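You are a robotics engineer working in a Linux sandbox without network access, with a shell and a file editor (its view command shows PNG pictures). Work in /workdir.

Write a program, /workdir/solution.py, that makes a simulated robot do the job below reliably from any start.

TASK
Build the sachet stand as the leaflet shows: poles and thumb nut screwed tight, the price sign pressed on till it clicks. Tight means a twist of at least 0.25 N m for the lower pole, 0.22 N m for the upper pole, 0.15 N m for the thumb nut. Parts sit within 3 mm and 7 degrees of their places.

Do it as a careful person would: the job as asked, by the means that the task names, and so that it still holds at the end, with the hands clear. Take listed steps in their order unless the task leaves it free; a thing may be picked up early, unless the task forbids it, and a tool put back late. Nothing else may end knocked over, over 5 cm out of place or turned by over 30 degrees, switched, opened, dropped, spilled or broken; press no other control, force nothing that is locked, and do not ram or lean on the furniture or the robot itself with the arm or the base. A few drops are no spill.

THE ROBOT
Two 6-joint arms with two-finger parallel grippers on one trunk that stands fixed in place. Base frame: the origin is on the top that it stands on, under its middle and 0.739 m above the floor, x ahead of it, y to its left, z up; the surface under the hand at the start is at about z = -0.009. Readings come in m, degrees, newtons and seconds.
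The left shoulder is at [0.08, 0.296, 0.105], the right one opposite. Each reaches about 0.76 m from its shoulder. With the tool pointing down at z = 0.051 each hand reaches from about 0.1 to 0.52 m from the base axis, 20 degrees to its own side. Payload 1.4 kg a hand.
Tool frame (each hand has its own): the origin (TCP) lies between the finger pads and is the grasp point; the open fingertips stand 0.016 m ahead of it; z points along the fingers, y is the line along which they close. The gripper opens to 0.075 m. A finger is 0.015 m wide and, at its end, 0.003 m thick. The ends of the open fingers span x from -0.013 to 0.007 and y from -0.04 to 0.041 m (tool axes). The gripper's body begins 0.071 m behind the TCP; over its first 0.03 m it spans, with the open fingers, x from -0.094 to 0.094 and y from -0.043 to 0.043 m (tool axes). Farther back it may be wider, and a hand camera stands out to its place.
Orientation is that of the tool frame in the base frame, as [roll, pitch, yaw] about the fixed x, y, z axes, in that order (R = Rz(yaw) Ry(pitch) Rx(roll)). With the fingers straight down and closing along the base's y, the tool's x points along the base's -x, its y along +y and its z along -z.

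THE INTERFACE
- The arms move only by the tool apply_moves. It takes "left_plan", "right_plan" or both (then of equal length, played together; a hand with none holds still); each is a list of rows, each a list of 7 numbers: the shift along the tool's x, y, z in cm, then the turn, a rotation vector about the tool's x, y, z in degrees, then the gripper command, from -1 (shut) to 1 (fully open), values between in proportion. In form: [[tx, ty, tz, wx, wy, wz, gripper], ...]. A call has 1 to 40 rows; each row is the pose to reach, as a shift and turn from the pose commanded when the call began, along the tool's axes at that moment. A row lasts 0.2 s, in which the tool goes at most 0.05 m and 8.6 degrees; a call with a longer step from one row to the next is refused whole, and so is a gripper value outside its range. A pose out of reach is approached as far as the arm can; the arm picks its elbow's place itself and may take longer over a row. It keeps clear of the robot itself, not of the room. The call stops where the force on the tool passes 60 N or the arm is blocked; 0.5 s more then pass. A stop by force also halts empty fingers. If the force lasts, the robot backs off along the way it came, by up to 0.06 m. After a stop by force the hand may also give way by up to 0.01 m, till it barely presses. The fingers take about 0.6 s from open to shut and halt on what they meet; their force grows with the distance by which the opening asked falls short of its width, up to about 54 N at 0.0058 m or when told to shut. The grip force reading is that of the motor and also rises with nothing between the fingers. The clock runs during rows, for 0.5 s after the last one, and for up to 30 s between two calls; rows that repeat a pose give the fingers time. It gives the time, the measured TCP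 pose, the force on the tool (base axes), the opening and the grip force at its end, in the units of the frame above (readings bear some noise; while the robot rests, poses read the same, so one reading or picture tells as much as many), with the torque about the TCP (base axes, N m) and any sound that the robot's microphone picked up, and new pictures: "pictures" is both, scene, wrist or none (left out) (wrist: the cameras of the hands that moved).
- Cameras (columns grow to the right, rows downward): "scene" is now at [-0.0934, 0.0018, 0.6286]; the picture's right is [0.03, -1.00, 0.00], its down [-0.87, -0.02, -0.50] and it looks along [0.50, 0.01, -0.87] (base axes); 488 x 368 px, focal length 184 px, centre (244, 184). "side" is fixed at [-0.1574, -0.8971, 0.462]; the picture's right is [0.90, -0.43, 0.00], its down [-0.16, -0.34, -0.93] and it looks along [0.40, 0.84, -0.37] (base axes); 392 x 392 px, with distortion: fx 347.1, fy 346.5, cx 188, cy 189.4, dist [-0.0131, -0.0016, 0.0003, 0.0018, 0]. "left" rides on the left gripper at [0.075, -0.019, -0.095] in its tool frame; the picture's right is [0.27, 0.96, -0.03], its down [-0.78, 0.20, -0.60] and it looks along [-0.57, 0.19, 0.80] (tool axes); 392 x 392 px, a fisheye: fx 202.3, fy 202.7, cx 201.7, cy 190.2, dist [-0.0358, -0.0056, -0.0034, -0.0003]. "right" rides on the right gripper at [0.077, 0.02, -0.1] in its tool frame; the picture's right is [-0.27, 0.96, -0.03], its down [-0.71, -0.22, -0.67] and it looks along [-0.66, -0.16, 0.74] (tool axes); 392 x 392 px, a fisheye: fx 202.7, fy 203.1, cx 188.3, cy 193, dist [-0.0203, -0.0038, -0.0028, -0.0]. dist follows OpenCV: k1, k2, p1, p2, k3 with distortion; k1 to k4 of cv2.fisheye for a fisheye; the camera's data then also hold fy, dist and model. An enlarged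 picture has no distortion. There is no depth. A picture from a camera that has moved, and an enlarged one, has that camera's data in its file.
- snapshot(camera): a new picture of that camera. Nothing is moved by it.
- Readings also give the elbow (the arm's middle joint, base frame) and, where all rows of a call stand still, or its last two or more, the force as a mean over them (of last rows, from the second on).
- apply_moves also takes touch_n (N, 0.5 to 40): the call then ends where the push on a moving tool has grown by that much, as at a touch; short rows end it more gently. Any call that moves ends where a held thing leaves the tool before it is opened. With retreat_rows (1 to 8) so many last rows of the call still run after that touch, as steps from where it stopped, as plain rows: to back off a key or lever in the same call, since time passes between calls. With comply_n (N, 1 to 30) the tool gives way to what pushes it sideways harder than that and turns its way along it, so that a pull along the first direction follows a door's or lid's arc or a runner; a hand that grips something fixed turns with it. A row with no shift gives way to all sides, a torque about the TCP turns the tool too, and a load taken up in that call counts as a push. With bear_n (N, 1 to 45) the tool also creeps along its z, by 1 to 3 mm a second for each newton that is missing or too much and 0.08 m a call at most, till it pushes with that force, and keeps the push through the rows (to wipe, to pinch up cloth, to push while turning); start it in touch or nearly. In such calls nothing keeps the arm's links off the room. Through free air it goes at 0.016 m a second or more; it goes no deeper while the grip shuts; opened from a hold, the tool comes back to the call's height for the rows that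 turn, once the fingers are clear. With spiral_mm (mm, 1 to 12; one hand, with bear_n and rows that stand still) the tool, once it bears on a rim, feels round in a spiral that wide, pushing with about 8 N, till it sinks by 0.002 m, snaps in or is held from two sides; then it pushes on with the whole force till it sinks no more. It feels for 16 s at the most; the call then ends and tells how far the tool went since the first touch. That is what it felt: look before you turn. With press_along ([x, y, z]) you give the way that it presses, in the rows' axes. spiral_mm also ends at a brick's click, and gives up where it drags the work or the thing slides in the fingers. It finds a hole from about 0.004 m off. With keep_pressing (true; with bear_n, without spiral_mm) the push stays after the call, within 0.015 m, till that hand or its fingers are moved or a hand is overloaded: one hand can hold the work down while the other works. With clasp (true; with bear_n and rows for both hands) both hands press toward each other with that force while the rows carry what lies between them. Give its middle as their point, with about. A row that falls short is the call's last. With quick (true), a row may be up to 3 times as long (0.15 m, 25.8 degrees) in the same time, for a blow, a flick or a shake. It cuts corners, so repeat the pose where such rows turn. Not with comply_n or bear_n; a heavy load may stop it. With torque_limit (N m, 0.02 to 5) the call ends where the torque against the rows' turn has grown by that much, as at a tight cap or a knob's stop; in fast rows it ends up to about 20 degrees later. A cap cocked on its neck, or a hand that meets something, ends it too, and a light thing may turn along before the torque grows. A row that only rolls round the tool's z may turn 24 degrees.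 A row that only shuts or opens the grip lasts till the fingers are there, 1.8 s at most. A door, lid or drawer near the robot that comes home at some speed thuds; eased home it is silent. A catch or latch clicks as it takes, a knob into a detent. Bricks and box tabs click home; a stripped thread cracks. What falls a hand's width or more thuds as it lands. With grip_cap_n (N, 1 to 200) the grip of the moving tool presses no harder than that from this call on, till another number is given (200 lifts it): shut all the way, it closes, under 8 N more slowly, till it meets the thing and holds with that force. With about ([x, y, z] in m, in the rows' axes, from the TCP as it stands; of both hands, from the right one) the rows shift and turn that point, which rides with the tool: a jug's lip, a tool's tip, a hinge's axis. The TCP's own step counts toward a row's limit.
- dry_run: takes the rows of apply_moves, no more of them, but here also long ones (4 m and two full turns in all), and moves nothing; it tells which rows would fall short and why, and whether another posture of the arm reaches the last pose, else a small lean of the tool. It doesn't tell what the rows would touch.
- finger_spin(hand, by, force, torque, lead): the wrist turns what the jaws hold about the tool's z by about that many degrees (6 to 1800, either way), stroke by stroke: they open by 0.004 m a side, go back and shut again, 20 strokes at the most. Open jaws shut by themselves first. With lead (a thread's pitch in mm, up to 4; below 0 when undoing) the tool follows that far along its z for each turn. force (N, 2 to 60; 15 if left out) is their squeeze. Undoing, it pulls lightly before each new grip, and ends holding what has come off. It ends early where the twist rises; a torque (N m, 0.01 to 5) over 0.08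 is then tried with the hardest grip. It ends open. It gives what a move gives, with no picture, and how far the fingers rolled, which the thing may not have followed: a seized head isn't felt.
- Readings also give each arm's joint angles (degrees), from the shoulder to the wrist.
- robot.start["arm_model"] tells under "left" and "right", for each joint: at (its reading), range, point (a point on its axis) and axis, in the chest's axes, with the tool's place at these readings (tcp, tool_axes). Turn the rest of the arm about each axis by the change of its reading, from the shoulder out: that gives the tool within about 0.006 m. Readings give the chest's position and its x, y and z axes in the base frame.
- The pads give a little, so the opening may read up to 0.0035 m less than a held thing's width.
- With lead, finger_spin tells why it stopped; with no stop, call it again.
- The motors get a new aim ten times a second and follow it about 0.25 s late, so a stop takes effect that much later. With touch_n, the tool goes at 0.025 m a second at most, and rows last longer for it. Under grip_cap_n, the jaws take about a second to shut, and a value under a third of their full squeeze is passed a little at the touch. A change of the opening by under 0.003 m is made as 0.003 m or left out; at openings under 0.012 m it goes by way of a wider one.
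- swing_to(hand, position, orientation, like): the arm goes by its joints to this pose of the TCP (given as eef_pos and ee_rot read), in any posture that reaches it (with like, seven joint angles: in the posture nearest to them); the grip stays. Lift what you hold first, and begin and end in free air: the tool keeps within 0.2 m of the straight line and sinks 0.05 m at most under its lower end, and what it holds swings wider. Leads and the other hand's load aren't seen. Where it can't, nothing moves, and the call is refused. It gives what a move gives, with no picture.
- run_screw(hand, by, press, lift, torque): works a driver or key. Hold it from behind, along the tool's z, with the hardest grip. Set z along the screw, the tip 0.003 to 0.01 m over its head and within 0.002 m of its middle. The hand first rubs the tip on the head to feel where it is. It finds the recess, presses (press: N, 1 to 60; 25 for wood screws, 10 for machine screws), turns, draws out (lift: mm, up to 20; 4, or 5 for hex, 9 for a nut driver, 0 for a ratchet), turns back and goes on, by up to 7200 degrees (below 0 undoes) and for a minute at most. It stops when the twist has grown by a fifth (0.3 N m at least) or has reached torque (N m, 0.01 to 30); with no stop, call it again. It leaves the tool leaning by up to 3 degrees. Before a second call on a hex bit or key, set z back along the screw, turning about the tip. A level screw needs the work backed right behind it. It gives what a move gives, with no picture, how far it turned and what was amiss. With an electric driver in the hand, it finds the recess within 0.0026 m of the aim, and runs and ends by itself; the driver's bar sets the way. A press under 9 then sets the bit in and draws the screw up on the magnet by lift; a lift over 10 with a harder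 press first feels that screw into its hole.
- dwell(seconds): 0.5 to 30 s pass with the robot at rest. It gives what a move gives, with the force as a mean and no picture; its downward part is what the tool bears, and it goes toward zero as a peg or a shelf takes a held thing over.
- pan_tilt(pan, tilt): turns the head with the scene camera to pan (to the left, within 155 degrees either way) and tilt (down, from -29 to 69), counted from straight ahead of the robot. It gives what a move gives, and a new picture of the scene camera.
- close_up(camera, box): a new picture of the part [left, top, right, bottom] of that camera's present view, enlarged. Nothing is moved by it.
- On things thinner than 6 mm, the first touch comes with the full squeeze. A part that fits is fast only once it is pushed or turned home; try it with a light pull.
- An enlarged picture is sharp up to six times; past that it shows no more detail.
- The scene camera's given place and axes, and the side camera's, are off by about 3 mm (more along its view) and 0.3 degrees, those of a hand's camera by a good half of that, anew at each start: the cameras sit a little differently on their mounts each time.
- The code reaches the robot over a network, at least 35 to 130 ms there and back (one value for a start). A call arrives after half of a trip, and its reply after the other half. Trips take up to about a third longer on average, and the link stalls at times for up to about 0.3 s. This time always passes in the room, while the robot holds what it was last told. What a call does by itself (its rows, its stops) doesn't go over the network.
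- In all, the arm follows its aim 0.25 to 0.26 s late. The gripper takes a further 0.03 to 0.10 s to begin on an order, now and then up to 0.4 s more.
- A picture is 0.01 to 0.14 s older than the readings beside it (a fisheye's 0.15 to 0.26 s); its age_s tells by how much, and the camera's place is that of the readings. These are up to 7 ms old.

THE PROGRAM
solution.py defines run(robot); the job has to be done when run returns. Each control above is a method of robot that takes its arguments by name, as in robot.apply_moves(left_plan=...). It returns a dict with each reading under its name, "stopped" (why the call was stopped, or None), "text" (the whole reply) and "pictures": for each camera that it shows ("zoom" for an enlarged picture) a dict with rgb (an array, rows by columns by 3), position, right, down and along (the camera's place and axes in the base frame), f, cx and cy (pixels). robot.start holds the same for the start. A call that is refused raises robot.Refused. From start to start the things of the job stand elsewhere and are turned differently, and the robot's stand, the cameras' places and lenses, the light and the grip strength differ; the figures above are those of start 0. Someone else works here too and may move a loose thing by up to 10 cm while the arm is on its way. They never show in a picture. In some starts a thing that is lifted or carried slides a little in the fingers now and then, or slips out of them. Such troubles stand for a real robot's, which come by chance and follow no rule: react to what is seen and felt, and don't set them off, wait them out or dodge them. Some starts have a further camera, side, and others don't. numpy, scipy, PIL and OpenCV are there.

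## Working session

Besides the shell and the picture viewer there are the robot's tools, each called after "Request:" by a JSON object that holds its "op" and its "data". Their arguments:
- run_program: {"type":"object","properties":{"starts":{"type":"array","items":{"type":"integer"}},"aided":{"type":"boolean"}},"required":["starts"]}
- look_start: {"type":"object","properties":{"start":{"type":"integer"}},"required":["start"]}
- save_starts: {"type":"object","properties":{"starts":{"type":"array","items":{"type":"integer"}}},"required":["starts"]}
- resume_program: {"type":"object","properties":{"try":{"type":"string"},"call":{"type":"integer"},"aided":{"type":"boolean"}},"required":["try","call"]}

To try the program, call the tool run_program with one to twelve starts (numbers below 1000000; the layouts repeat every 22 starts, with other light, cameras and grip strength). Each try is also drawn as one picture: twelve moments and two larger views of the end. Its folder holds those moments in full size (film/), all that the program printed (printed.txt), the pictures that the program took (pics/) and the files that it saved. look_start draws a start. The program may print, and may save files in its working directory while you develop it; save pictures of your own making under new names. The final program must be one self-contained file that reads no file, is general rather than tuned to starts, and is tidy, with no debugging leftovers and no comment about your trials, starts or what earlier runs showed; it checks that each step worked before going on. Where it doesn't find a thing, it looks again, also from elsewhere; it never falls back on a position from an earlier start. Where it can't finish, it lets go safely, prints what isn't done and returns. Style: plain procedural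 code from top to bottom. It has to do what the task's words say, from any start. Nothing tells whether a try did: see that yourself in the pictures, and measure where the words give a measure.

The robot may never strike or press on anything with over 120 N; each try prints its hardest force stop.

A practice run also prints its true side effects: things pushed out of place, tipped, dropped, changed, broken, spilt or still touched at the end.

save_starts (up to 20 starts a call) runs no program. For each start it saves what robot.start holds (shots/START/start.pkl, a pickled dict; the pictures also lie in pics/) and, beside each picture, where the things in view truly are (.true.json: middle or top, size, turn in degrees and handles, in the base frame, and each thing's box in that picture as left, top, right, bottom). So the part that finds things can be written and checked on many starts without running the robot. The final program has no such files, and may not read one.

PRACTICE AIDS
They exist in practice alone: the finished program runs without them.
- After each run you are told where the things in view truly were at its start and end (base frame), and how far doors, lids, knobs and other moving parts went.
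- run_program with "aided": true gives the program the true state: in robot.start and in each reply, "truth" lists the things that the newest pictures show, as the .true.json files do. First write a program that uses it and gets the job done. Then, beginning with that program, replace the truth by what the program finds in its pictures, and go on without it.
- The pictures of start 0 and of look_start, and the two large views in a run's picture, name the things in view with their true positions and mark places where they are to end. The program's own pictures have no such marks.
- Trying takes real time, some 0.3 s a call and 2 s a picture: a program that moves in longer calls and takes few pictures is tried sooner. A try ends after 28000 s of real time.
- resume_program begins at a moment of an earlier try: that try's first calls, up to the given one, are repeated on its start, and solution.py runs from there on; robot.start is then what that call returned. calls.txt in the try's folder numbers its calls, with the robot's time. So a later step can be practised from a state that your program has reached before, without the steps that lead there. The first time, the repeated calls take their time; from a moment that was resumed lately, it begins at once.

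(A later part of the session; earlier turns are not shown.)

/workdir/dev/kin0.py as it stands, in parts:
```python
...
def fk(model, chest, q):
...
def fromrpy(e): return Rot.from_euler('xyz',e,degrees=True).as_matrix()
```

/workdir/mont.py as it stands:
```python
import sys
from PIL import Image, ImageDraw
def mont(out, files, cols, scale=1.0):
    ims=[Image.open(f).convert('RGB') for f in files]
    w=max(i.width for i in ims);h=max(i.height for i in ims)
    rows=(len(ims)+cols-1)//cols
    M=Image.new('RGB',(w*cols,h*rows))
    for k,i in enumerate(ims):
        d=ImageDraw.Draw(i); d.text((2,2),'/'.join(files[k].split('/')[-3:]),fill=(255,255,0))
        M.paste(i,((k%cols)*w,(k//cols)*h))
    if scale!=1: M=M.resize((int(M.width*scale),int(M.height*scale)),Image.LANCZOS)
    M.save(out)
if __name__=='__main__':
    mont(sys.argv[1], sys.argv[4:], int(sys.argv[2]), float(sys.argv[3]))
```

```bash
cd /workdir && ls runs/003_start0; head -120 runs/003_start0/printed.txt | cut -c1-300
```

```text
calls.txt
film
film.png
log.pkl
pics
printed.txt
solution.py
/workdir/runs/003_start0 ['.link', 'solution.py', 'printed.txt', 'pics'] 2
right hand would fall short: row 1 (row 1: joint 4 at its end (1 is at the shoulder); short by 0.181 m and 0.0 degrees; no clear posture reaches the last pose from here)
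{'stopped': None, 'text': 'every row is in reach', 'every row is in reach': '', 'truth': [{'name': 'stand foot', 'centre': [0.367, -0.145, 0.012], 'size': [0.139, 0.139, 0.042], 'yaw': 101.0, 'tilt': 0, 'foot_top_z': [-0.009, 0.033]}, {'name': 'collar', 'centre': [0.339, 0.037, -0.002], 'size': [0.0
t: 1.4
left_eef_pos: [0.388, 0.2218, 0.1245]
left_ee_rot: [-179.5, -0.3, 179.7]
left_contact_force: [0.0, -0.7, -0.3]
left_ft_torque: [-0.04, 0.02, -0.01]
left_grip_width: 0.075
left_grip_force: 0.0
left_joint angles: [11.7, 24.5, 0.0, 74.8, 80.9, 89.5, 11.4]
left_elbow: [0.1869, 0.274, 0.3448]
right_eef_pos: [0.3015, -0.2499, 0.1441]
right_ee_rot: [179.4, -0.3, -178.6]
right_contact_force: [0.6, 0.5, 1.2]
right_ft_torque: [0.02, 0.0, 0.01]
right_grip_width: 0.075
right_grip_force: 0.2
right_joint angles: [9.8, 4.1, 0.0, 96.1, 80.0, 89.3, 8.3]
right_elbow: [0.098, -0.293, 0.3679]
chest position: [-0.0001, -0.0, 0.1051]
chest axes: [[1.0, 0.0, 0.0], [0.0, 1.0, 0.0], [0.0, 0.0, 1.0]]
head pan, tilt: [1.6, 60.0] 1.025057077407837
0 1 2.2 [0.2989, -0.2495, 0.141] [179.5, -0.8, -179.4] [9.8, 4.1, 0.0, 96.9, 79.8, 89.3, 9.3] [2.2, 0.0, 1.0] [0.02, 0.04, 0.04] None 1.5
0 1 3.1 [0.298, -0.2492, 0.1402] [179.5, -1.0, -179.5] [9.9, 4.0, 0.0, 97.2, 79.7, 89.3, 9.4] [1.7, 0.1, 1.5] [0.0, -0.03, 0.05] None 2.1
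0 1 3.8 [0.2974, -0.2494, 0.1399] [179.5, -0.9, -179.7] [9.9, 3.8, 0.0, 97.5, 79.6, 89.4, 9.6] [1.5, 0.5, 1.4] [-0.02, 0.06, 0.01] None 2.5
0 1 4.7 [0.2957, -0.2496, 0.1395] [179.5, -1.0, -179.7] [9.9, 3.5, 0.0, 97.9, 79.5, 89.4, 9.6] [2.7, -0.5, 0.3] [0.02, 0.01, 0.0] None 3.1
0 1 5.6 [0.2956, -0.2494, 0.14] [179.5, -0.8, -179.7] [9.9, 3.3, 0.0, 97.9, 79.5, 89.4, 9.6] [2.0, -0.2, 1.1] [-0.02, 0.03, 0.0] None 3.6
0 1 6.5 [0.2938, -0.2498, 0.1397] [179.5, -0.9, -179.7] [9.9, 3.0, 0.0, 98.3, 79.5, 89.4, 9.6] [2.5, 0.4, 1.3] [-0.01, 0.04, 0.01] None 4.3
0 -1 7.3 [0.2939, -0.2497, 0.1399] [179.5, -0.9, -179.7] [9.9, 3.0, 0.0, 98.3, 79.5, 89.4, 9.6] [1.8, -0.7, 0.8] [-0.01, 0.04, 0.01] None 4.8
0 -1 8.1 [0.2939, -0.2497, 0.1399] [179.5, -0.9, -179.7] [9.9, 3.0, 0.0, 98.2, 79.5, 89.4, 9.6] [0.3, -0.5, 0.1] [0.03, 0.05, 0.0] None 5.3
0 -1 8.9 [0.294, -0.2498, 0.14] [179.5, -0.9, -179.7] [9.9, 3.1, 0.0, 98.2, 79.5, 89.4, 9.6] [0.8, 0.6, 0.0] [0.01, 0.0, 0.01] None 5.8
0 -1 9.7 [0.294, -0.2497, 0.14] [179.5, -0.9, -179.7] [9.9, 3.1, 0.0, 98.2, 79.5, 89.4, 9.6] [-0.4, -0.5, 0.0] [0.03, 0.06, -0.01] None 6.3
0 -1 10.5 [0.2941, -0.2496, 0.1401] [179.5, -0.9, -179.7] [9.9, 3.1, 0.0, 98.2, 79.6, 89.4, 9.7] [-0.3, 0.0, -0.4] [0.0, 0.05, 0.01] None 6.7
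0 -1 11.3 [0.2941, -0.2496, 0.1402] [179.5, -0.9, -179.7] [9.9, 3.1, 0.0, 98.1, 79.6, 89.4, 9.7] [-0.3, -0.7, 0.0] [0.06, 0.0, 0.02] None 7.2
1 1 12.0 [0.2941, -0.2496, 0.1402] [179.5, -0.9, -179.7] [9.9, 3.1, 0.0, 98.1, 79.6, 89.4, 9.7] [-0.7, -0.2, -0.4] [0.04, 0.03, 0.03] None 7.8
1 1 12.8 [0.2941, -0.2495, 0.1402] [179.5, -0.9, -179.7] [10.0, 3.1, 0.0, 98.1, 79.6, 89.4, 9.7] [-1.7, -0.8, -0.7] [0.02, 0.04, -0.01] None 8.2
1 1 13.6 [0.2942, -0.2486, 0.1403] [179.5, -0.9, -179.7] [10.2, 3.1, 0.0, 98.1, 79.6, 89.4, 9.8] [-1.0, -0.9, -1.0] [0.04, 0.06, 0.05] None 8.7
1 1 14.4 [0.2939, -0.2473, 0.1401] [179.5, -0.9, -179.7] [10.4, 3.1, 0.0, 98.1, 79.6, 89.4, 10.0] [-1.5, -0.7, -0.9] [-0.03, 0.01, 0.03] None 9.1
1 1 15.2 [0.2938, -0.2465, 0.1402] [179.6, -0.9, -179.7] [10.6, 3.1, 0.0, 98.2, 79.6, 89.4, 10.2] [-1.0, -0.2, -1.0] [0.02, 0.0, 0.07] None 9.6
1 1 16.0 [0.2935, -0.2458, 0.1402] [179.6, -0.9, -179.7] [10.7, 3.1, 0.0, 98.2, 79.6, 89.4, 10.4] [-1.6, -1.1, -0.5] [0.02, 0.0, 0.03] None 10.1
1 -1 16.8 [0.2935, -0.2456, 0.1402] [179.6, -0.9, -179.7] [10.8, 3.1, 0.0, 98.1, 79.6, 89.4, 10.5] [-1.4, 0.4, -0.6] [0.03, 0.06, 0.0] None 10.6
1 -1 17.6 [0.2936, -0.246, 0.1402] [179.6, -0.9, -179.8] [10.7, 3.1, 0.0, 98.1, 79.6, 89.4, 10.5] [-2.4, -0.3, -1.8] [0.0, 0.03, 0.02] None 11.1
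1 -1 18.4 [0.2936, -0.2462, 0.1402] [179.6, -0.9, -179.9] [10.6, 3.1, 0.0, 98.2, 79.6, 89.4, 10.5] [-1.2, -0.8, -1.4] [0.03, 0.03, -0.01] None 11.6
1 -1 19.1 [0.2938, -0.2468, 0.1401] [179.6, -0.9, 180.0] [10.5, 3.1, 0.0, 98.2, 79.6, 89.4, 10.5] [-1.8, 0.1, 0.2] [0.02, 0.01, 0.01] None 12.1
1 -1 19.9 [0.2939, -0.2471, 0.1401] [179.6, -0.9, 180.0] [10.5, 3.1, 0.0, 98.1, 79.6, 89.4, 10.5] [-1.5, 0.8, 0.1] [0.04, 0.02, 0.0] None 12.5
1 -1 20.7 [0.2939, -0.2475, 0.1401] [179.6, -0.9, 179.9] [10.3, 3.1, 0.0, 98.1, 79.6, 89.4, 10.5] [-1.1, -0.3, -1.2] [0.03, 0.05, -0.02] None 13.0
2 1 21.5 [0.2947, -0.2476, 0.1402] [179.5, -0.8, 179.8] [10.3, 3.1, 0.0, 98.1, 79.4, 89.4, 10.5] [-0.6, 1.1, -0.2] [0.03, 0.06, -0.02] None 13.5
2 1 22.3 [0.2957, -0.2476, 0.1397] [179.5, -0.5, 179.8] [10.2, 3.1, 0.0, 98.2, 79.1, 89.4, 10.5] [-0.7, 1.0, -0.6] [0.02, 0.05, 0.0] None 13.9
2 1 23.1 [0.2961, -0.2475, 0.1397] [179.5, -0.4, 179.8] [10.2, 3.1, 0.0, 98.2, 79.0, 89.4, 10.5] [-0.6, -0.2, 0.0] [0.01, 0.04, -0.03] None 14.5
2 1 23.9 [0.2971, -0.2474, 0.1395] [179.4, -0.2, 179.8] [10.2, 3.1, 0.0, 98.2, 78.8, 89.4, 10.5] [0.6, 0.7, 1.3] [0.04, 0.03, -0.02] None 14.9
2 1 24.7 [0.2988, -0.2471, 0.1387] [179.4, 0.2, 179.8] [10.2, 3.1, 0.0, 98.3, 78.4, 89.4, 10.5] [0.3, 0.2, 0.8] [0.01, 0.01, 0.02] None 15.3
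2 1 25.5 [0.2989, -0.247, 0.1386] [179.4, 0.2, 179.8] [10.2, 3.1, 0.0, 98.3, 78.3, 89.4, 10.5] [1.2, 0.9, 1.7] [0.02, 0.03, -0.02] None 15.7
2 -1 26.3 [0.2989, -0.247, 0.1387] [179.4, 0.2, 179.8] [10.2, 3.1, 0.0, 98.3, 78.3, 89.4, 10.5] [1.1, 0.4, 0.9] [0.01, 0.01, 0.0] None 16.2
2 -1 27.1 [0.2989, -0.247, 0.1387] [179.4, 0.2, 179.8] [10.2, 3.1, 0.0, 98.3, 78.3, 89.4, 10.5] [-0.1, -0.1, 0.7] [0.04, 0.01, -0.02] None 16.7
2 -1 27.9 [0.2989, -0.247, 0.1387] [179.4, 0.2, 179.8] [10.2, 3.1, 0.0, 98.3, 78.3, 89.4, 10.5] [0.5, 0.0, 0.6] [0.02, 0.0, -0.04] None 17.1
2 -1 28.6 [0.2989, -0.247, 0.1388] [179.4, 0.2, 179.8] [10.2, 3.1, 0.0, 98.3, 78.3, 89.4, 10.5] [-0.5, -0.1, 0.0] [0.02, 0.02, 0.01] None 17.7
2 -1 29.4 [0.2988, -0.247, 0.1388] [179.4, 0.2, 179.8] [10.2, 3.1, 0.0, 98.3, 78.3, 89.4, 10.5] [-1.3, 0.5, 0.2] [0.01, 0.03, 0.02] None 18.2
2 -1 30.2 [0.2988, -0.247, 0.1389] [179.4, 0.2, 179.8] [10.2, 3.1, 0.0, 98.2, 78.4, 89.4, 10.5] [-1.8, -0.2, -0.9] [0.01, -0.02, -0.01] None 18.7
roll 1 31.0 [0.2989, -0.2472, 0.1388] [179.4, 0.2, 179.6] [10.2, 3.1, 0.0, 98.3, 78.4, 89.4, 10.5] [-1.4, 0.3, -0.7] [0.02, 0.0, 0.02] None 19.2
roll 1 31.8 [0.2987, -0.2481, 0.1386] [179.4, 0.2, 179.1] [10.0, 3.1, 0.0, 98.3, 78.3, 89.4, 10.8] [-0.6, 1.0, -0.6] [0.01, 0.0, 0.01] None 19.7
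roll 1 32.6 [0.2988, -0.2477, 0.1386] [179.4, 0.2, 178.1] [9.9, 3.1, 0.0, 98.3, 78.3, 89.4, 11.8] [-0.9, 0.7, -1.1] [-0.02, -0.02, -0.01] None 20.1
roll 1 33.4 [0.2991, -0.2482, 0.1386] [179.4, 0.2, 177.1] [9.6, 3.1, 0.0, 98.3, 78.3, 89.4, 12.5] [-0.5, 1.1, 0.0] [0.03, -0.01, -0.03] None 20.6
roll 1 34.1 [0.2992, -0.2476, 0.1386] [179.3, 0.1, 176.1] [9.6, 3.1, 0.0, 98.3, 78.3, 89.4, 13.5] [-0.4, -0.8, -0.2] [0.02, -0.06, 0.02] None 21.2
roll -1 34.9 [0.2992, -0.2476, 0.1386] [179.3, 0.1, 176.0] [9.6, 3.1, 0.0, 98.2, 78.4, 89.4, 13.6] [-0.1, 0.7, -0.7] [0.0, 0.04, -0.01] None 21.7
roll -1 35.7 [0.2992, -0.2479, 0.1386] [179.3, 0.1, 176.4] [9.6, 3.1, 0.0, 98.2, 78.4, 89.4, 13.2] [-1.1, -0.7, -1.0] [0.04, -0.01, -0.01] None 22.1
roll -1 36.5 [0.299, -0.2479, 0.1386] [179.3, 0.1, 177.2] [9.7, 3.1, 0.0, 98.2, 78.4, 89.4, 12.5] [-1.0, -0.1, -1.0] [0.01, 0.02, 0.01] None 22.6
roll -1 37.3 [0.2989, -0.2483, 0.1386] [179.3, 0.2, 178.2] [9.8, 3.1, 0.0, 98.2, 78.4, 89.4, 11.6] [-0.4, -0.6, -0.9] [0.02, -0.02, 0.0] None 23.0
roll -1 38.1 [0.2991, -0.2487, 0.1388] [179.3, 0.2, 179.0] [9.8, 3.1, 0.0, 98.3, 78.3, 89.4, 10.8] [-0.7, 0.2, -0.4] [0.02, 0.02, -0.05] None 23.4
t: 38.1
left_eef_pos: [0.3881, 0.2218, 0.1245]
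left_ee_rot: [-179.5, -0.3, 179.7]
left_contact_force: [-0.7, 1.0, 0.4]
left_ft_torque: [0.0, 0.03, -0.01]
left_grip_width: 0.075
left_grip_force: 0.0
left_joint angles: [11.7, 24.5, 0.0, 74.8, 80.9, 89.5, 11.4]
left_elbow: [0.1869, 0.274, 0.3448]
right_eef_pos: [0.2991, -0.2487, 0.1388]
right_ee_rot: [179.3, 0.2, 179.0]
right_contact_force: [-0.7, 0.2, -0.4]
right_ft_torque: [0.02, 0.02, -0.05]
right_grip_width: 0.075
right_grip_force: 0.2
right_joint angles: [9.8, 3.1, 0.0, 98.3, 78.3, 89.4, 10.8]
right_elbow: [0.0941, -0.294, 0.3691]
right joints allow a turn about the tool's z of: [110.0, -130.0]
chest position: [-0.0001, -0.0, 0.1051]
chest axes: [[1.0, 0.0, 0.0], [0.0, 1.0, 0.0], [0.0, 0.0, 1.0]]
head pan, tilt: [1.6, 60.0]
dwell 41.7 [0.2991, -0.2489, 0.1388] [179.4, 0.2, 179.1] [9.8, 3.1, 0.0, 98.3, 78.3, 89.4, 10.6] [-1.0, 0.3, -0.4] [0.0, -0.01, -0.05] None 25.1
sw 42.9 [0.2828, -0.1931, 0.0921] [160.2, 20.2, 119.6] [28.3, -24.1, 0.0, 133.1, 49.6, 108.5, 81.6] [1.4, 0.5, 1.0] [0.04, 0.06, 0.02] None 26.0
   err [-13.7  -1.   -4. ] [-2.4  4.3  5.9] [-0.15  0.76 -1.07  3.27 -2.28 -6.01]
sw 44.9 [0.2926, -0.0145, 0.1696] [-152.4, 16.4, -35.0] [49.8, -3.0, 0.0, 102.1, 53.6, 73.1, -87.0] [-1.0, -1.8, -2.0] [0.02, -0.06, 0.02] None 27.9
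   err [ 3.1 -6.3 -1.9] [ 0.2  1.1 -5. ] [-0.46 -0.67  1.02 -1.2   1.25  4.72]
sw 46.6 [0.3536, -0.2835, 0.2025] [177.9, 34.5, 157.1] [8.1, -13.5, 0.0, 102.1, 59.9, 105.1, 26.1] [2.0, 0.6, 1.4] [0.04, -0.01, 0.03] None 29.5
   err [6.4 3.1 3.1] [-1.3 -0.3  5.7] [ 0.29  0.56 -0.78 -1.41 -1.61 -5.48]
sw 47.9 [0.2187, -0.1381, 0.0941] [174.6, 23.1, 179.4] [47.5, -21.9, 0.0, 129.5, 52.5, 103.1, 44.7] [0.4, 0.7, 0.2] [-0.09, -0.03, 0.02] None 30.7
   err [-0.2 -7.2 -0.1] [-2.5  0.9  1. ] [-0.66  0.83 -0.92  2.03  0.27 -1.93]
sw 49.3 [0.2992, -0.1463, 0.2394] [172.9, 25.4, -132.2] [26.5, -3.0, 0.0, 81.6, 80.0, 74.3, -19.9] [-1.2, -0.1, -1.8] [-0.01, -0.03, -0.01] None 32.1
   err [ 7.7  0.2 -0.2] [-0.1 -1.6 -4.9] [ 0.09 -0.78  1.13 -3.03  2.44  4.61]
sw 50.6 [0.2949, -0.1481, 0.1061] [-177.0, 14.9, -108.9] [34.2, -3.2, 0.0, 111.3, 58.1, 83.5, -35.7] [2.6, 0.5, -0.5] [0.0, 0.04, 0.0] None 33.2
   err [-13.4  -3.7  -4.2] [-0.8  4.7 -1.4] [-0.32  1.21 -0.76  3.77 -1.68  1.56]
sw 51.6 [0.2973, -0.1567, 0.1472] [179.6, 9.2, -128.9] [32.1, 2.4, 0.0, 96.2, 72.8, 86.6, -18.9] [-2.4, -1.7, -0.5] [0.01, -0.04, 0.04] None 34.2
   err [10.6  8.1 -1.5] [ 2.5 -3.4  3.8] [ 0.42 -1.13  1.3  -4.26 -0.77 -3.45]
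sw 53.1 [0.1629, 0.0253, 0.2037] [-154.2, 20.2, -72.1] [82.8, -1.4, 0.0, 92.5, 60.0, 105.2, -24.4] [0.2, -1.4, -1.1] [-0.05, 0.05, -0.02] None 35.5
   err [-6.4 -7.8 -4.4] [-0.6  2.7 -0.2] [-0.22 -0.98  0.93  1.31 -2.27  1.26]
sw 54.6 [0.1942, 0.0644, 0.1427] [164.1, 16.8, 170.9] [69.0, 10.1, 0.0, 90.7, 59.7, 102.4, 73.6] [-2.1, -2.4, -1.1] [-0.04, 0.0, 0.0] None 36.8
   err [ -1.7 -12.4  -2.1] [-3.  -1.9  5.2] [ 0.18 -0.94  1.06  0.8   0.91 -5.8 ]
sw 55.6 [0.2574, 0.0811, 0.1677] [159.2, 12.8, 171.7] [58.5, 17.1, 0.0, 77.8, 61.0, 92.8, 63.8] [-0.2, -3.0, -0.6] [0.03, 0.05, 0.0] None 37.8
   err [ 6.1 -0.7  2.7] [ 0.6 -1.5 -4.1] [ 0.12 -1.18  1.28 -1.29  2.42  3.48]
sw 56.9 [0.3768, -0.113, 0.1982] [168.6, 16.2, 171.4] [26.6, 13.0, 0.0, 73.6, 73.6, 89.7, 33.6] [0.0, -0.9, -1.1] [0.03, -0.08, -0.04] None 39.0
   err [ 8.5  3.  -5.5] [ 0.4 -0.8 -3.3] [-0.06  0.37  1.   -2.39  0.97  3.05]
sw 58.0 [0.351, 0.0701, 0.0801] [151.2, 15.8, -161.2] [42.7, 30.2, 0.0, 81.5, 42.2, 69.9, 24.6] [-0.6, 1.8, -1.1] [-0.09, -0.03, -0.05] None 40.1
   err [-12.3 -17.1 -12.1] [-6.2  3.7 -2.4] [ 0.31  0.37 -0.29  6.28  3.11  1.51]
sw 59.2 [0.3387, 0.0828, 0.142] [162.9, 12.0, -173.9] [48.7, 35.8, 0.0, 54.9, 69.0, 85.3, 41.7] [-3.1, -2.9, -0.9] [0.06, -0.05, 0.01] None 41.2
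   err [ 4.3 13.4 12.1] [ 5.4 -2.4  3.2] [-0.14 -2.11  1.82 -5.21 -2.73 -2.61]
sw 60.5 [0.1508, -0.0052, 0.1822] [-160.0, 16.6, -89.9] [83.3, 0.4, 0.0, 93.0, 67.7, 107.9, -6.9] [0.9, -0.4, 0.3] [0.06, 0.02, 0.0] None 42.4
   err [-8.5  2.   0. ] [ 2.4  3.7 -3.5] [-0.42 -0.24 -0.61  0.27 -2.78  4.36]
sw 61.8 [0.3237, -0.0918, 0.2278] [-153.3, 20.5, -119.8] [50.6, 3.4, 0.0, 81.6, 70.4, 113.0, -9.8] [-0.5, -1.8, -0.6] [0.08, 0.01, 0.03] None 43.7
```

```bash
cd /workdir && cat > dev/truthcam.py <<'EOF'
import numpy as np, itertools
from scipy.optimize import least_squares
from scipy.spatial.transform import Rotation as Rot
def rv(v): return Rot.from_rotvec(np.asarray(v,float)).as_matrix()
def camR(p):
    T=np.array([p['right'],p['down'],p['along']]).T
    u,_,vt=np.linalg.svd(T); return u@vt
def proj(p,Xc):
    if p.get('model')=='fisheye':
        r=np.hypot(Xc[:,0],Xc[:,1]); th=np.arctan2(r,Xc[:,2]); k=p['dist']
        td=th*(1+k[0]*th**2+k[1]*th**4+k[2]*th**6+k[3]*th**8)
        return np.c_[p['cx']+p['f']*td*Xc[:,0]/r,p['cy']+p['fy']*td*Xc[:,1]/r]
    return np.c_[p['cx']+p['f']*Xc[:,0]/Xc[:,2],p['cy']+p.get('fy',p['f'])*Xc[:,1]/Xc[:,2]]
C=np.array(list(itertools.product([-.5,.5],repeat=3)))
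def truecam(p,truth):
    H,W=p['rgb'].shape[:2] if 'rgb' in p else (392,392)
    T=[t for t in truth if 'box' in t and t['tilt']==0 and 'leaflet' not in t['name']]
    X=[(C*t['size'])@rv([0,0,np.radians(t['yaw'])]).T+t['centre'] for t in T]
    B=np.array([t['box'] for t in T],float)
    if len(T)<3: return None
    ok=(B>1)&(B<np.array([W,H,W,H])-2)
    R0=camR(p);p0=np.array(p['position'])
    def res(x):
        R=rv(x[3:])@R0;o=[]
        for Xi in X:
            u=proj(p,(Xi-p0-x[:3])@R); o.append(np.r_[u.min(0),u.max(0)])
        return (np.array(o)-B)[ok]
    r=least_squares(res,np.zeros(6),loss='soft_l1')
    return r.x,np.median(np.abs(r.fun)),ok.sum()
EOF
python3 - <<'EOF'
import sys; sys.path.insert(0,'/workdir/dev')
from kin0 import *
from truthcam import *
np.set_printoptions(linewidth=200,suppress=True)
for st in (0,1,6):
    s,log=pickle.load(open(f'/workdir/runs/003_start{st}/log.pkl','rb'))
    print('start',st)
    if st==0: print(log[0][4]['truth'][:2])
    for p,R,q,r,r2 in log:
        pic=r2['pictures']['right']
        o=truecam(pic,r2['truth'])
        if o: print(q.round(0),(o[0][:3]*1000).round(1),np.degrees(o[0][3:]).round(2),round(o[1],2),o[2])
EOF
python3 mont.py tmp/a.png 4 1 $(ls runs/003_start1/pics/*right.png | sed -n 2,9p)
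```

```text
start 0
[{'name': 'stand foot', 'centre': [0.367, -0.145, 0.012], 'size': [0.139, 0.139, 0.042], 'yaw': 101.0, 'tilt': 0, 'foot_top_z': [-0.009, 0.033]}, {'name': 'collar', 'centre': [0.339, 0.037, -0.002], 'size': [0.042, 0.042, 0.014], 'yaw': -59.0, 'tilt': 0, 'foot_top_z': [-0.009, 0.005]}]
start 1
start 6
```

View /workdir/tmp/a.png

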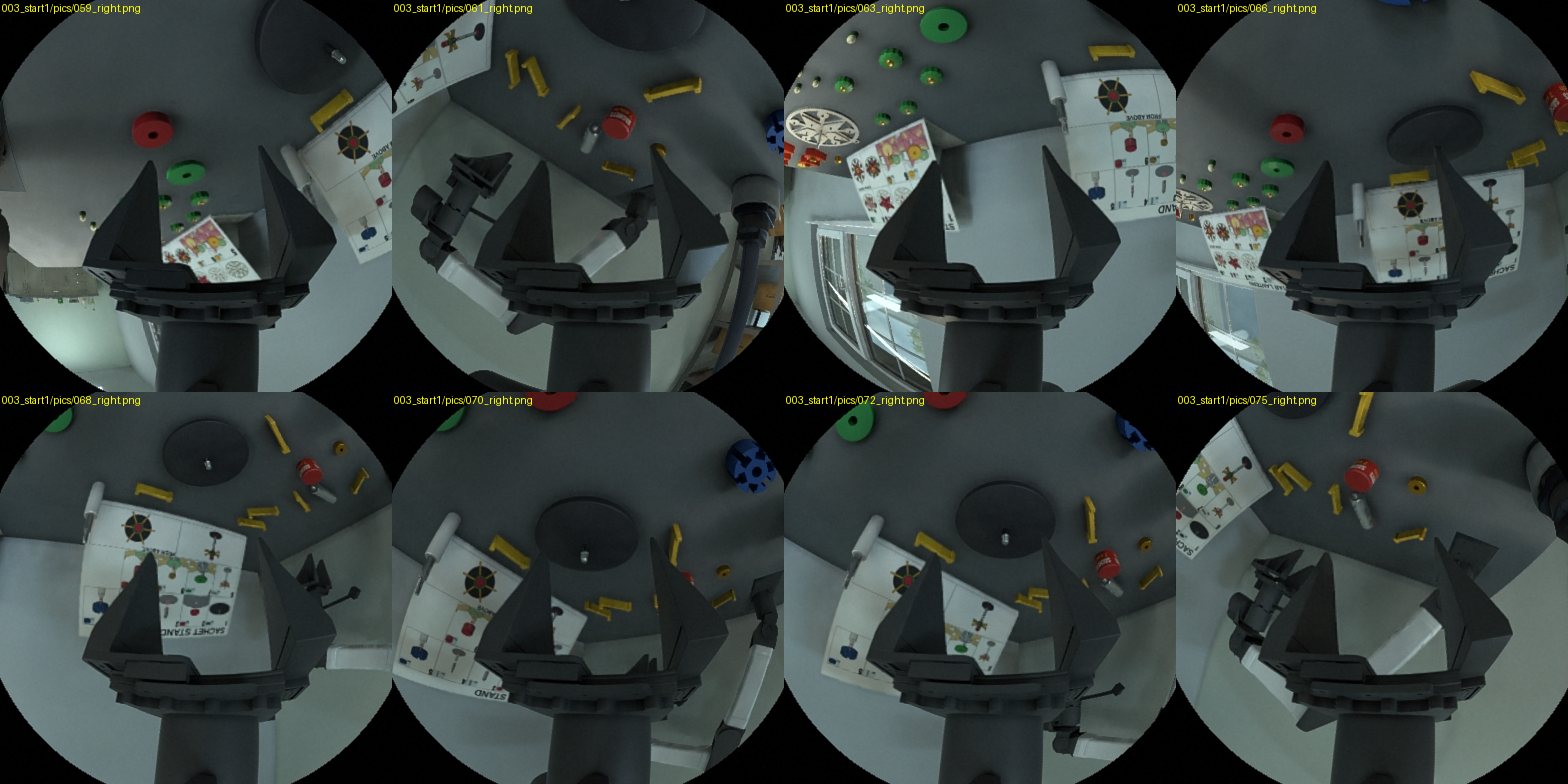

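```bash
cd /workdir && python3 - <<'EOF'
import pickle,numpy as np
np.set_printoptions(precision=3,suppress=True,linewidth=200)
import sys; sys.path.insert(0,'/workdir/dev')
from kin0 import *
from truthcam import camR
s,log=pickle.load(open(f'/workdir/runs/003_start1/log.pkl','rb'))
for t in log[5][4]['truth']: print(t)
print({k:v for k,v in log[5][4]['pictures']['right'].items() if k!='rgb'})
for i in range(12):
    st=pickle.load(open(f'shots/{i}/start.pkl','rb'))
    for h in ('left','right'):
        R=fromrpy(st[h+'_ee_rot']);p=st['pictures'][h]
        print(i,h,R.T@(p['position']-st[h+'_eef_pos']),R.T@p['along'],R.T@p['right'],p['f'],p.get('model'),p['rgb'].shape)
    p=st['pictures']['side']; print('   side',p['position'],p['along'],p['f'],p.get('model'),st['pictures']['scene'].get('model'))
EOF
ls runs/003_start1/pics | head -20; python3 -c "import cv2,scipy,numpy;print(cv2.__version__,scipy.__version__,numpy.__version__)"; pip list 2>/dev/null
```

```text
{'name': 'stand foot', 'centre': [0.356, -0.074, 0.021], 'size': [0.142, 0.142, 0.043], 'yaw': -109.0, 'tilt': 0, 'foot_top_z': [0.0, 0.042]}
{'name': 'collar', 'centre': [0.266, -0.25, 0.007], 'size': [0.043, 0.043, 0.014], 'yaw': 112.0, 'tilt': 0, 'foot_top_z': [0.0, 0.014]}
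{'name': 'slotted hub', 'centre': [0.125, -0.102, 0.011], 'size': [0.059, 0.059, 0.022], 'yaw': -50.0, 'tilt': 0, 'foot_top_z': [0.0, 0.022]}
{'name': 'hook arm', 'centre': [0.185, 0.233, 0.013], 'size': [0.075, 0.013, 0.027], 'yaw': -139.0, 'tilt': 0, 'foot_top_z': [0.0, 0.027]}
{'name': 'hook arm', 'centre': [0.253, -0.006, 0.013], 'size': [0.075, 0.013, 0.027], 'yaw': -112.0, 'tilt': 0, 'foot_top_z': [0.0, 0.027]}
{'name': 'hook arm', 'centre': [0.471, -0.119, 0.013], 'size': [0.075, 0.013, 0.027], 'yaw': -94.0, 'tilt': 0, 'foot_top_z': [0.0, 0.027]}
{'name': 'hook arm', 'centre': [0.419, 0.125, 0.013], 'size': [0.075, 0.013, 0.027], 'yaw': -54.0, 'tilt': 0, 'foot_top_z': [0.0, 0.027]}
{'name': 'hook arm', 'centre': [0.468, 0.135, 0.013], 'size': [0.075, 0.013, 0.027], 'yaw': 105.0, 'tilt': 0, 'foot_top_z': [0.0, 0.027]}
{'name': 'hook arm', 'centre': [0.336, 0.178, 0.013], 'size': [0.075, 0.013, 0.027], 'yaw': -99.0, 'tilt': 0, 'foot_top_z': [0.0, 0.027]}
{'name': 'hub cover', 'centre': [0.35, -0.327, 0.004], 'size': [0.059, 0.059, 0.008], 'yaw': -42.0, 'tilt': 0, 'foot_top_z': [0.0, 0.008]}
{'name': 'lower pole', 'centre': [0.279, 0.189, 0.012], 'size': [0.025, 0.025, 0.085], 'yaw': -79.0, 'tilt': 90, 'foot_top_z': [0.0, 0.025]}
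{'name': 'upper pole', 'centre': [0.494, -0.227, 0.064], 'size': [0.025, 0.025, 0.129], 'yaw': -125.0, 'tilt': 0, 'foot_top_z': [0.0, 0.128]}
{'name': 'thumb nut', 'centre': [0.18, 0.108, 0.006], 'size': [0.028, 0.028, 0.012], 'yaw': 137.0, 'tilt': 0, 'foot_top_z': [0.0, 0.012]}
{'name': 'price sign', 'centre': [0.265, 0.101, 0.016], 'size': [0.045, 0.045, 0.034], 'yaw': -103.0, 'tilt': 0, 'foot_top_z': [0.0, 0.033]}
{'name': 'rosette', 'centre': [0.349, -0.422, 0.008], 'size': [0.036, 0.036, 0.017], 'yaw': -113.0, 'tilt': 0, 'foot_top_z': [0.0, 0.016]}
{'name': 'plug-in bulb', 'centre': [0.276, -0.426, 0.008], 'size': [0.014, 0.014, 0.018], 'yaw': -112.0, 'tilt': 0, 'foot_top_z': [0.0, 0.017]}
{'position': array([ 0.242, -0.236,  0.179]), 'right': array([-0.843,  0.533, -0.071]), 'down': array([0.193, 0.424, 0.885]), 'along': array([ 0.502,  0.732, -0.46 ]), 'f': 201.3, 'cx': 198.2, 'cy': 192.6, 'fy': 201.6, 'dist': array([-0.028,  0.004, -0.002,  0.001]), 'model': 'fisheye', 'age_s': 0.247}
0 left [ 0.076 -0.019 -0.096] [-0.568  0.189  0.801] [ 0.272  0.962 -0.034] 202.3 fisheye (392, 392, 3)
0 right [ 0.077  0.019 -0.1  ] [-0.658 -0.157  0.737] [-0.266  0.963 -0.032] 202.7 fisheye (392, 392, 3)
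   side [-0.157 -0.897  0.462] [ 0.395  0.839 -0.374] 347.1 radial None
1 left [ 0.078 -0.012 -0.099] [-0.641  0.125  0.757] [ 0.17   0.985 -0.019] 205.3 fisheye (392, 392, 3)
1 right [ 0.081  0.021 -0.099] [-0.689 -0.193  0.698] [-0.211  0.976  0.061] 201.3 fisheye (392, 392, 3)
   side [-0.498 -1.336  0.794] [ 0.435  0.806 -0.4  ] 529.4 radial None
2 left [ 0.085 -0.022 -0.099] [-0.599  0.112  0.793] [ 0.127  0.991 -0.044] 187.2 fisheye (392, 392, 3)
2 right [ 0.083  0.015 -0.1  ] [-0.634 -0.092  0.768] [-0.24   0.967 -0.082] 207.3 fisheye (392, 392, 3)
   side [-0.217 -0.676  0.425] [ 0.478  0.822 -0.31 ] 314.9 radial None
3 left [ 0.081 -0.011 -0.099] [-0.638  0.114  0.762] [ 0.144  0.989 -0.028] 194.6 fisheye (392, 392, 3)
3 right [ 0.081  0.016 -0.1  ] [-0.607 -0.175  0.775] [-0.217  0.975  0.05 ] 208.6 fisheye (392, 392, 3)
   side [-0.484 -0.431  0.327] [ 0.866  0.46  -0.195] 450.1 radial None
4 left [ 0.076 -0.014 -0.097] [-0.697  0.106  0.709] [0.242 0.966 0.094] 198.7 fisheye (392, 392, 3)
4 right [ 0.074  0.017 -0.096] [-0.642 -0.198  0.741] [-0.193  0.977  0.093] 215.5 fisheye (392, 392, 3)
   side [-0.147 -1.216  0.401] [ 0.368  0.902 -0.227] 513.9 radial None
5 left [ 0.08  -0.017 -0.1  ] [-0.677  0.165  0.717] [ 0.232  0.973 -0.004] 181.9 fisheye (392, 392, 3)
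5 right [ 0.074  0.01  -0.096] [-0.67  -0.074  0.739] [-0.198  0.977 -0.082] 192.3 fisheye (392, 392, 3)
   side [ 0.172 -0.736  0.37 ] [ 0.103  0.961 -0.257] 441.4 radial None
6 left [ 0.084 -0.012 -0.1  ] [-0.703  0.102  0.703] [ 0.123  0.992 -0.021] 213.2 fisheye (392, 392, 3)
6 right [ 0.082  0.022 -0.098] [-0.582 -0.188  0.791] [-0.165  0.98   0.112] 203.9 fisheye (392, 392, 3)
   side [-0.674 -0.792  0.493] [ 0.714  0.636 -0.293] 519.0 radial None
7 left [ 0.085 -0.019 -0.101] [-0.608  0.156  0.778] [ 0.156  0.985 -0.076] 208.3 fisheye (392, 392, 3)
7 right [ 0.081  0.019 -0.101] [-0.638 -0.126  0.76 ] [-0.18   0.984  0.012] 200.6 fisheye (392, 392, 3)
   side [-0.607 -1.298  0.531] [ 0.525  0.821 -0.223] 529.4 radial None
8 left [ 0.082 -0.016 -0.097] [-0.606  0.062  0.793] [0.119 0.993 0.013] 192.6 fisheye (392, 392, 3)
8 right [ 0.086  0.011 -0.1  ] [-0.642 -0.171  0.748] [-0.293  0.956 -0.033] 207.5 fisheye (392, 392, 3)
   side [-1.114 -1.449  1.019] [ 0.612  0.68  -0.404] 519.0 radial None
9 left [ 0.081 -0.012 -0.099] [-0.6    0.155  0.784] [ 0.249  0.968 -0.001] 204.3 fisheye (392, 392, 3)
9 right [ 0.08   0.013 -0.1  ] [-0.608 -0.065  0.791] [-0.101  0.995  0.004] 216.2 fisheye (392, 392, 3)
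   side [-0.645 -0.664  0.662] [ 0.694  0.557 -0.456] 508.6 radial None
10 left [ 0.083 -0.011 -0.096] [-0.634  0.197  0.748] [ 0.287  0.958 -0.01 ] 212.1 fisheye (392, 392, 3)
10 right [ 0.076  0.019 -0.097] [-0.575 -0.157  0.803] [-0.278  0.96  -0.012] 191.1 fisheye (392, 392, 3)
   side [-0.455 -0.417  0.554] [ 0.745  0.517 -0.421] 359.0 radial None
11 left [ 0.08  -0.014 -0.097] [-0.685  0.115  0.719] [0.193 0.981 0.027] 194.1 fisheye (392, 392, 3)
11 right [ 0.079  0.021 -0.097] [-0.65  -0.141  0.747] [-0.143  0.988  0.062] 200.0 fisheye (392, 392, 3)
   side [-1.097 -1.591  0.646] [ 0.63   0.742 -0.231] 524.2 radial None
000_left.json
000_left.png
000_right.json
000_right.png
000_scene.json
000_scene.png
000_side.json
000_side.png
059_right.json
059_right.png
061_right.json
061_right.png
063_right.json
063_right.png
066_right.json
066_right.png
068_right.json
068_right.png
070_right.json
070_right.png
4.12.0 1.16.1 2.3.5
```

```bash
cd /workdir && cat > dev/blobpnp.py <<'EOF'
import numpy as np, cv2
from truthcam import *
def pts_of(t):
    sz=t['size'];n=t['name']
    if n=='hook arm':
        s=sz[0]/0.073
        bx=[((-0.0365,-0.0265),0.0065,0.017),((-0.0265,0.0365),0.0035,0.017),((0.030,0.0365),0.0035,0.026)]
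        P=[np.array(list(itertools.product(x,[-w,w],[0,h])))*s for x,w,h in bx]
    else:
        a=np.linspace(0,2*np.pi,40); P=[np.vstack([np.c_[np.cos(a)*sz[0]/2,np.sin(a)*sz[0]/2,0*a+z] for z in (0,sz[2])])]
    c=np.array(t['centre'])-[0,0,sz[2]/2]
    return [p@rv([0,0,np.radians(t['yaw'])]).T+c for p in P]
COL={'hook arm':'y','thumb nut':'y','collar':'r','price sign':'r','hub cover':'g','slotted hub':'b'}
def blobs(rgb):
    im=cv2.resize(cv2.GaussianBlur(rgb,(0,0),0.7),None,fx=3,fy=3,interpolation=cv2.INTER_CUBIC).astype(np.float32)
    g=np.median(im[im.sum(2)>60].reshape(-1,3),0); im*=g.mean()/g
    hsv=cv2.cvtColor(im/255,cv2.COLOR_RGB2HSV); ch=im.max(2)-im.min(2); h=hsv[...,0]
    out=[]
    for c,m in dict(r=(h<20)|(h>330),y=(h>25)&(h<70),g=(h>90)&(h<170),b=(h>190)&(h<260)).items():
        mk=(m&(hsv[...,1]>0.38)&(ch>14)).astype(np.uint8)
        for k in cv2.findContours(mk,cv2.RETR_EXTERNAL,cv2.CHAIN_APPROX_NONE)[0]:
            if c!='y': k=cv2.convexHull(k)
            M=cv2.moments(k)
            if M['m00']>300: out.append((c,(M['m10']/M['m00']+.5)/3,(M['m01']/M['m00']+.5)/3,M['m00']/9))
    return out
def cen(p,P,pos,R):
    U=[proj(p,(x-pos)@R) for x in P]; o=np.vstack(U).min(0); e=np.vstack(U).max(0)-o
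    if e.max()>300: return np.array([1e4,1e4,1])
    m=np.zeros((int(e[1]*6)+3,int(e[0]*6)+3),np.uint8)
    for u in U: cv2.fillConvexPoly(m,np.round(cv2.convexHull(((u-o)*6).astype(np.float32))).astype(np.int32),1)
    M=cv2.moments(m); return np.array([M['m10']/M['m00']/6+o[0],M['m01']/M['m00']/6+o[1],M['m00']/36])
def matches(p,truth):
    T=[t for t in truth if t['name'] in COL and t['tilt']==0]; B=blobs(p['rgb'])
    if len(T)<3 or len(B)<3: return None
    R0=camR(p);p0=np.array(p['position']); X=np.array([t['centre'] for t in T])
    Bx=np.array([b[1:] for b in B]); same=np.array([[COL[t['name']]==b[0] for b in B] for t in T])
    best=None
    for w in itertools.product(np.radians(np.arange(-8,9,2)),repeat=3):
        u=proj(p,(X-p0)@rv(w)@R0); d=np.linalg.norm(u[:,None]-Bx[None,:,:2],axis=2)+1e3*~same
        sc=np.minimum(d.min(1),14).sum()
        if best is None or sc<best[0]: best=(sc,w,d)
    _,w,d=best; R=rv(w)@R0; XX=[];UU=[]
    for i,t in enumerate(T):
        j=d[i].argmin()
        if d[i,j]>14: continue
        c=cen(p,pts_of(t),p0,R)
        if 0.8<Bx[j,2]/c[2]<1.25 and np.hypot(Bx[j,0]-p['cx'],Bx[j,1]-p['cy'])<190-np.sqrt(c[2]):
            XX.append(X[i]);UU.append(Bx[j,:2]-c[:2]+proj(p,(X[i:i+1]-p0)@R)[0])
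    return np.array(XX),np.array(UU),np.array(w)
EOF
python3 - <<'EOF'
import sys; sys.path.insert(0,'/workdir/dev')
from kin0 import *
from blobpnp import *
np.set_printoptions(linewidth=200,suppress=True)
for st in (0,1,6):
    s,log=pickle.load(open(f'/workdir/runs/003_start{st}/log.pkl','rb'))
    m=s['arm_model']['right']; ch=s['chest position']
    print('start',st); D=[]
    for p,R,q,r,r2 in log:
        pic=r2['pictures']['right']
        o=matches(pic,r2['truth'])
        if o is None or len(o[0])<4: continue
        X,U,w=o;R0=camR(pic);p0=pic['position']
        f=least_squares(lambda x:np.r_[(proj(pic,(X-p0-x[:3])@rv(x[3:])@R0)-U).ravel(),x[:3]/0.02],np.r_[0,0,0,w],loss='soft_l1')
        qq=np.array(r['right_joint angles'])[J]
        A=fk(m,ch,qq)[3]
        print(qq.round(0),(qq-q).round(1),(f.x[:3]*1000).round(1),np.degrees(np.linalg.solve(A[3:].T,f.x[3:])).round(1),np.abs(f.fun).mean().round(2),len(X))
EOF
```

```text
start 0
[ 50.  -3. 102.  54.  73. -87.] [-0.5 -0.7  1.  -1.2  1.2  4.7] [-28.9  -4.   -1.5] [-6.1  2.5 12.1] 0.21 5
[ 69.  10.  91.  60. 102.  74.] [ 0.2 -0.9  1.1  0.8  0.9 -5.8] [-18.5   2.1  -1.5] [-5.   2.4 -7.7] 0.15 5
[58. 17. 78. 61. 93. 64.] [ 0.1 -1.2  1.3 -1.3  2.4  3.5] [-17.4  21.    1. ] [-5.7  2.5  5.7] 0.29 4
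[ 83.   0.  93.  68. 108.  -7.] [-0.4 -0.2 -0.6  0.3 -2.8  4.4] [-41.   22.4  -8.4] [-3.8 -3.2 10.9] 0.48 4
start 1
[ 50.  -3. 102.  54.  73. -87.] [-0.3 -0.9  1.3 -1.3  1.5  4.9] [-12.3  -8.    5.6] [-0.3  4.7  8.4] 0.24 4
[ 48. -22. 130.  52. 104.  45.] [-0.3  0.9 -0.9  1.9  0.7 -1.6] [ 6.7 -1.4 -0.2] [ 0.4  4.3 -0.6] 0.07 4
[ 34.  -3. 111.  58.  83. -36.] [-0.5  1.1 -1.   3.8 -2.   1.7] [-9.8  4.8 16.9] [3.3 0.8 2.3] 0.3 4
[ 32.   2.  96.  73.  86. -19.] [ 0.3 -1.1  1.3 -4.2 -0.9 -3.5] [  9.4   5.4 -10.4] [-5.9  2.5 -5.8] 0.17 4
[ 83.   1.  92.  60. 105. -24.] [-0.3  1.3  0.8  1.6 -2.6  1.3] [-6.8  2.4 -2.1] [1.6 1.  1.6] 0.15 4
[ 69.  10.  91.  60. 103.  74.] [ 0.2 -0.7  1.   0.7  1.1 -5.8] [-11.7 -16.2 -16.7] [ -0.4   4.1 -11.9] 0.34 5
[ 83.   1.  92.  69. 108.  -7.] [-0.4  0.3 -1.4  1.8 -2.8  4.5] [-18.5  16.3  -4.1] [-1.7 -1.6  7.8] 0.32 4
[ 23. -10. 119.  47.  84. -46.] [ 0.2  1.2 -1.2  2.8 -1.6  2.5] [-11.1  12.1   5.1] [-0.1  0.4  3.4] 0.2 5
[ 55.  -4. 114.  70.  92. -23.] [-0.3  0.9 -1.2 -0.9  1.5  2. ] [ 2.4 15.  -1.4] [-4.3  4.7  2.9] 0.13 4
[ 34.  -8.  95.  60.  80. -57.] [0.3 0.2 0.3 1.1 2.3 4.7] [-23.8   9.2  -8.7] [6.2 4.1 5.2] 0.27 5
[ 54.  -7. 113.  62.  82.  26.] [-0.3  1.  -1.1  2.4  1.1  1.2] [ 1.1  6.6 -0.8] [-0.   5.2  2.9] 0.11 5
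[70. 11. 76. 61. 89. 14.] [-0.1 -1.3  1.6 -0.8 -1.5  1.5] [-6.4  3.6 -1.7] [0.2 2.  1.9] 0.16 4
start 6
[ 50.  -3. 102.  54.  74. -87.] [-0.3 -0.7  1.2 -1.1  1.6  4.8] [-14.  -15.8  -5.8] [-0.6  0.6  8.1] 0.21 5
[ 48. -22. 129.  52. 103.  45.] [-0.6  0.7 -1.   1.9  0.4 -1.8] [-0.4 -6.   0.7] [ 1.3 -0.7  0.1] 0.17 6
[ 27.  -3.  82.  80.  74. -20.] [ 0.3 -0.7  1.3 -3.   2.6  4.7] [-7.7 13.8 -6.4] [-4.4  1.5  7.9] 0.26 7
[ 34.  -3. 111.  58.  83. -36.] [-0.3  1.4 -1.1  3.6 -1.8  1.6] [-14.5  -4.2   3.3] [ 3.  -3.5  2.9] 0.18 6
[ 32.   3.  96.  73.  86. -19.] [ 0.3 -0.8  1.1 -3.8 -1.  -3.4] [  9.4  -3.6 -15.5] [-5.3 -2.3 -4.9] 0.24 7
[ 83.   0.  93.  60. 105. -25.] [-0.4  0.7  1.3  1.2 -2.6  0.9] [-7.  -5.5 -8.3] [ 2.5 -3.   2.2] 0.2 6
[ 69.  10.  91.  59. 102.  74.] [ 0.1 -0.9  1.5  0.4  0.9 -5.8] [ -9.6 -19.5  -9.3] [ 0.5 -0.8 -8.7] 0.34 8
[58. 17. 78. 60. 93. 64.] [ 0.1 -1.2  1.6 -1.9  2.5  3.3] [-13.6   8.6  -6.1] [0.1 1.1 3.6] 0.24 7
[49. 36. 54. 70. 85. 42.] [-0.1 -1.8  1.4 -4.8 -2.8 -2.6] [ 2.3 -0.7 -2.5] [-6.8 -4.1 -2.9] 0.3 5
[ 83.   1.  92.  69. 108.  -7.] [-0.6  0.2 -1.2  1.5 -2.9  4.3] [-20.3   7.1  -3.8] [ 0.2 -4.5  7.8] 0.21 7
[ 51.   3.  82.  70. 113. -10.] [ 0.1 -1.   1.3 -1.4 -0.5 -0.5] [-8.3  4.7 -7.3] [-1.5 -2.4 -1.3] 0.14 5
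[ 38.  -0. 106.  46.  95.  18.] [-0.3  1.3 -1.   3.2  1.9 -2.3] [ -3.9 -20.6  -4. ] [ 3.5  3.1 -0.9] 0.16 4
[ 30.  -7. 107.  47.  90. -39.] [ 0.4  0.7  1.4 -1.4  1.3  5.9] [-15.9  12.5  -8.1] [-0.4 -1.1 10. ] 0.23 4
[60. 28. 77. 62. 84.  6.] [ 0.3 -0.9  2.4 -2.4  0.5 -5.1] [ 17.2 -10.7  -4.8] [-1.4  0.4 -5.8] 0.39 5
[ 39.  21.  68.  64.  68. -15.] [-0.2 -1.2  1.3  1.1  2.7 -5.8] [  7.3 -20.6  -7.3] [ 1.4  1.6 -8.5] 0.24 5
[ 23. -10. 119.  47.  84. -46.] [ 0.3  1.1 -1.2  2.6 -1.4  2.7] [-8.2  3.9 -5.8] [ 1.  -3.9  3.6] 0.15 4
[ 43.  15.  86.  55. 100. -12.] [-0.1 -0.8  1.3 -2.4 -2.6 -3.8] [  7.8 -15.6  -4.2] [-3.  -3.4 -5. ] 0.16 4
[ 55.  -4. 114.  70.  92. -23.] [-0.1  0.8 -1.1 -0.8  1.6  2.1] [ 1.1  7.9 -5.2] [-3.2  0.1  4.3] 0.13 5
[ 34.  -8.  95.  60.  80. -57.] [ 0.3 -0.   0.7  0.6  2.4  4.7] [-27.1   1.  -18.3] [5.  0.3 6.2] 0.31 4
[22. -6. 95. 73. 88. 27.] [ 0.4 -0.5  1.1 -1.4 -1.1 -5.8] [ -8.9 -14.8  -6.2] [-2.6 -2.5 -9.6] 0.2 4
[ 54.  -7. 113.  62.  82.  26.] [-0.4  0.9 -0.8  2.1  1.2  1.2] [ 1.1 -0.8  2.4] [1.4 0.4 3.4] 0.3 7
[70. 11. 76. 61. 89. 14.] [-0.2 -1.1  1.6 -0.8 -1.5  1.3] [-7.9 -5.9 -3.2] [ 0.6 -1.9  2.7] 0.22 6
[ 59.  34.  67.  68.  86. -39.] [-0.1 -0.6  2.3 -1.5  1.4  5.8] [-24.3  -0.8  -5.7] [-1.5 -0.6  9. ] 0.32 6
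[ 51.  15.  83.  50.  95. -41.] [-0.   0.2 -1.3  3.2 -1.9 -1.3] [ -9.8  -0.6 -11.7] [ 6.2 -4.  -1.2] 0.21 5
```

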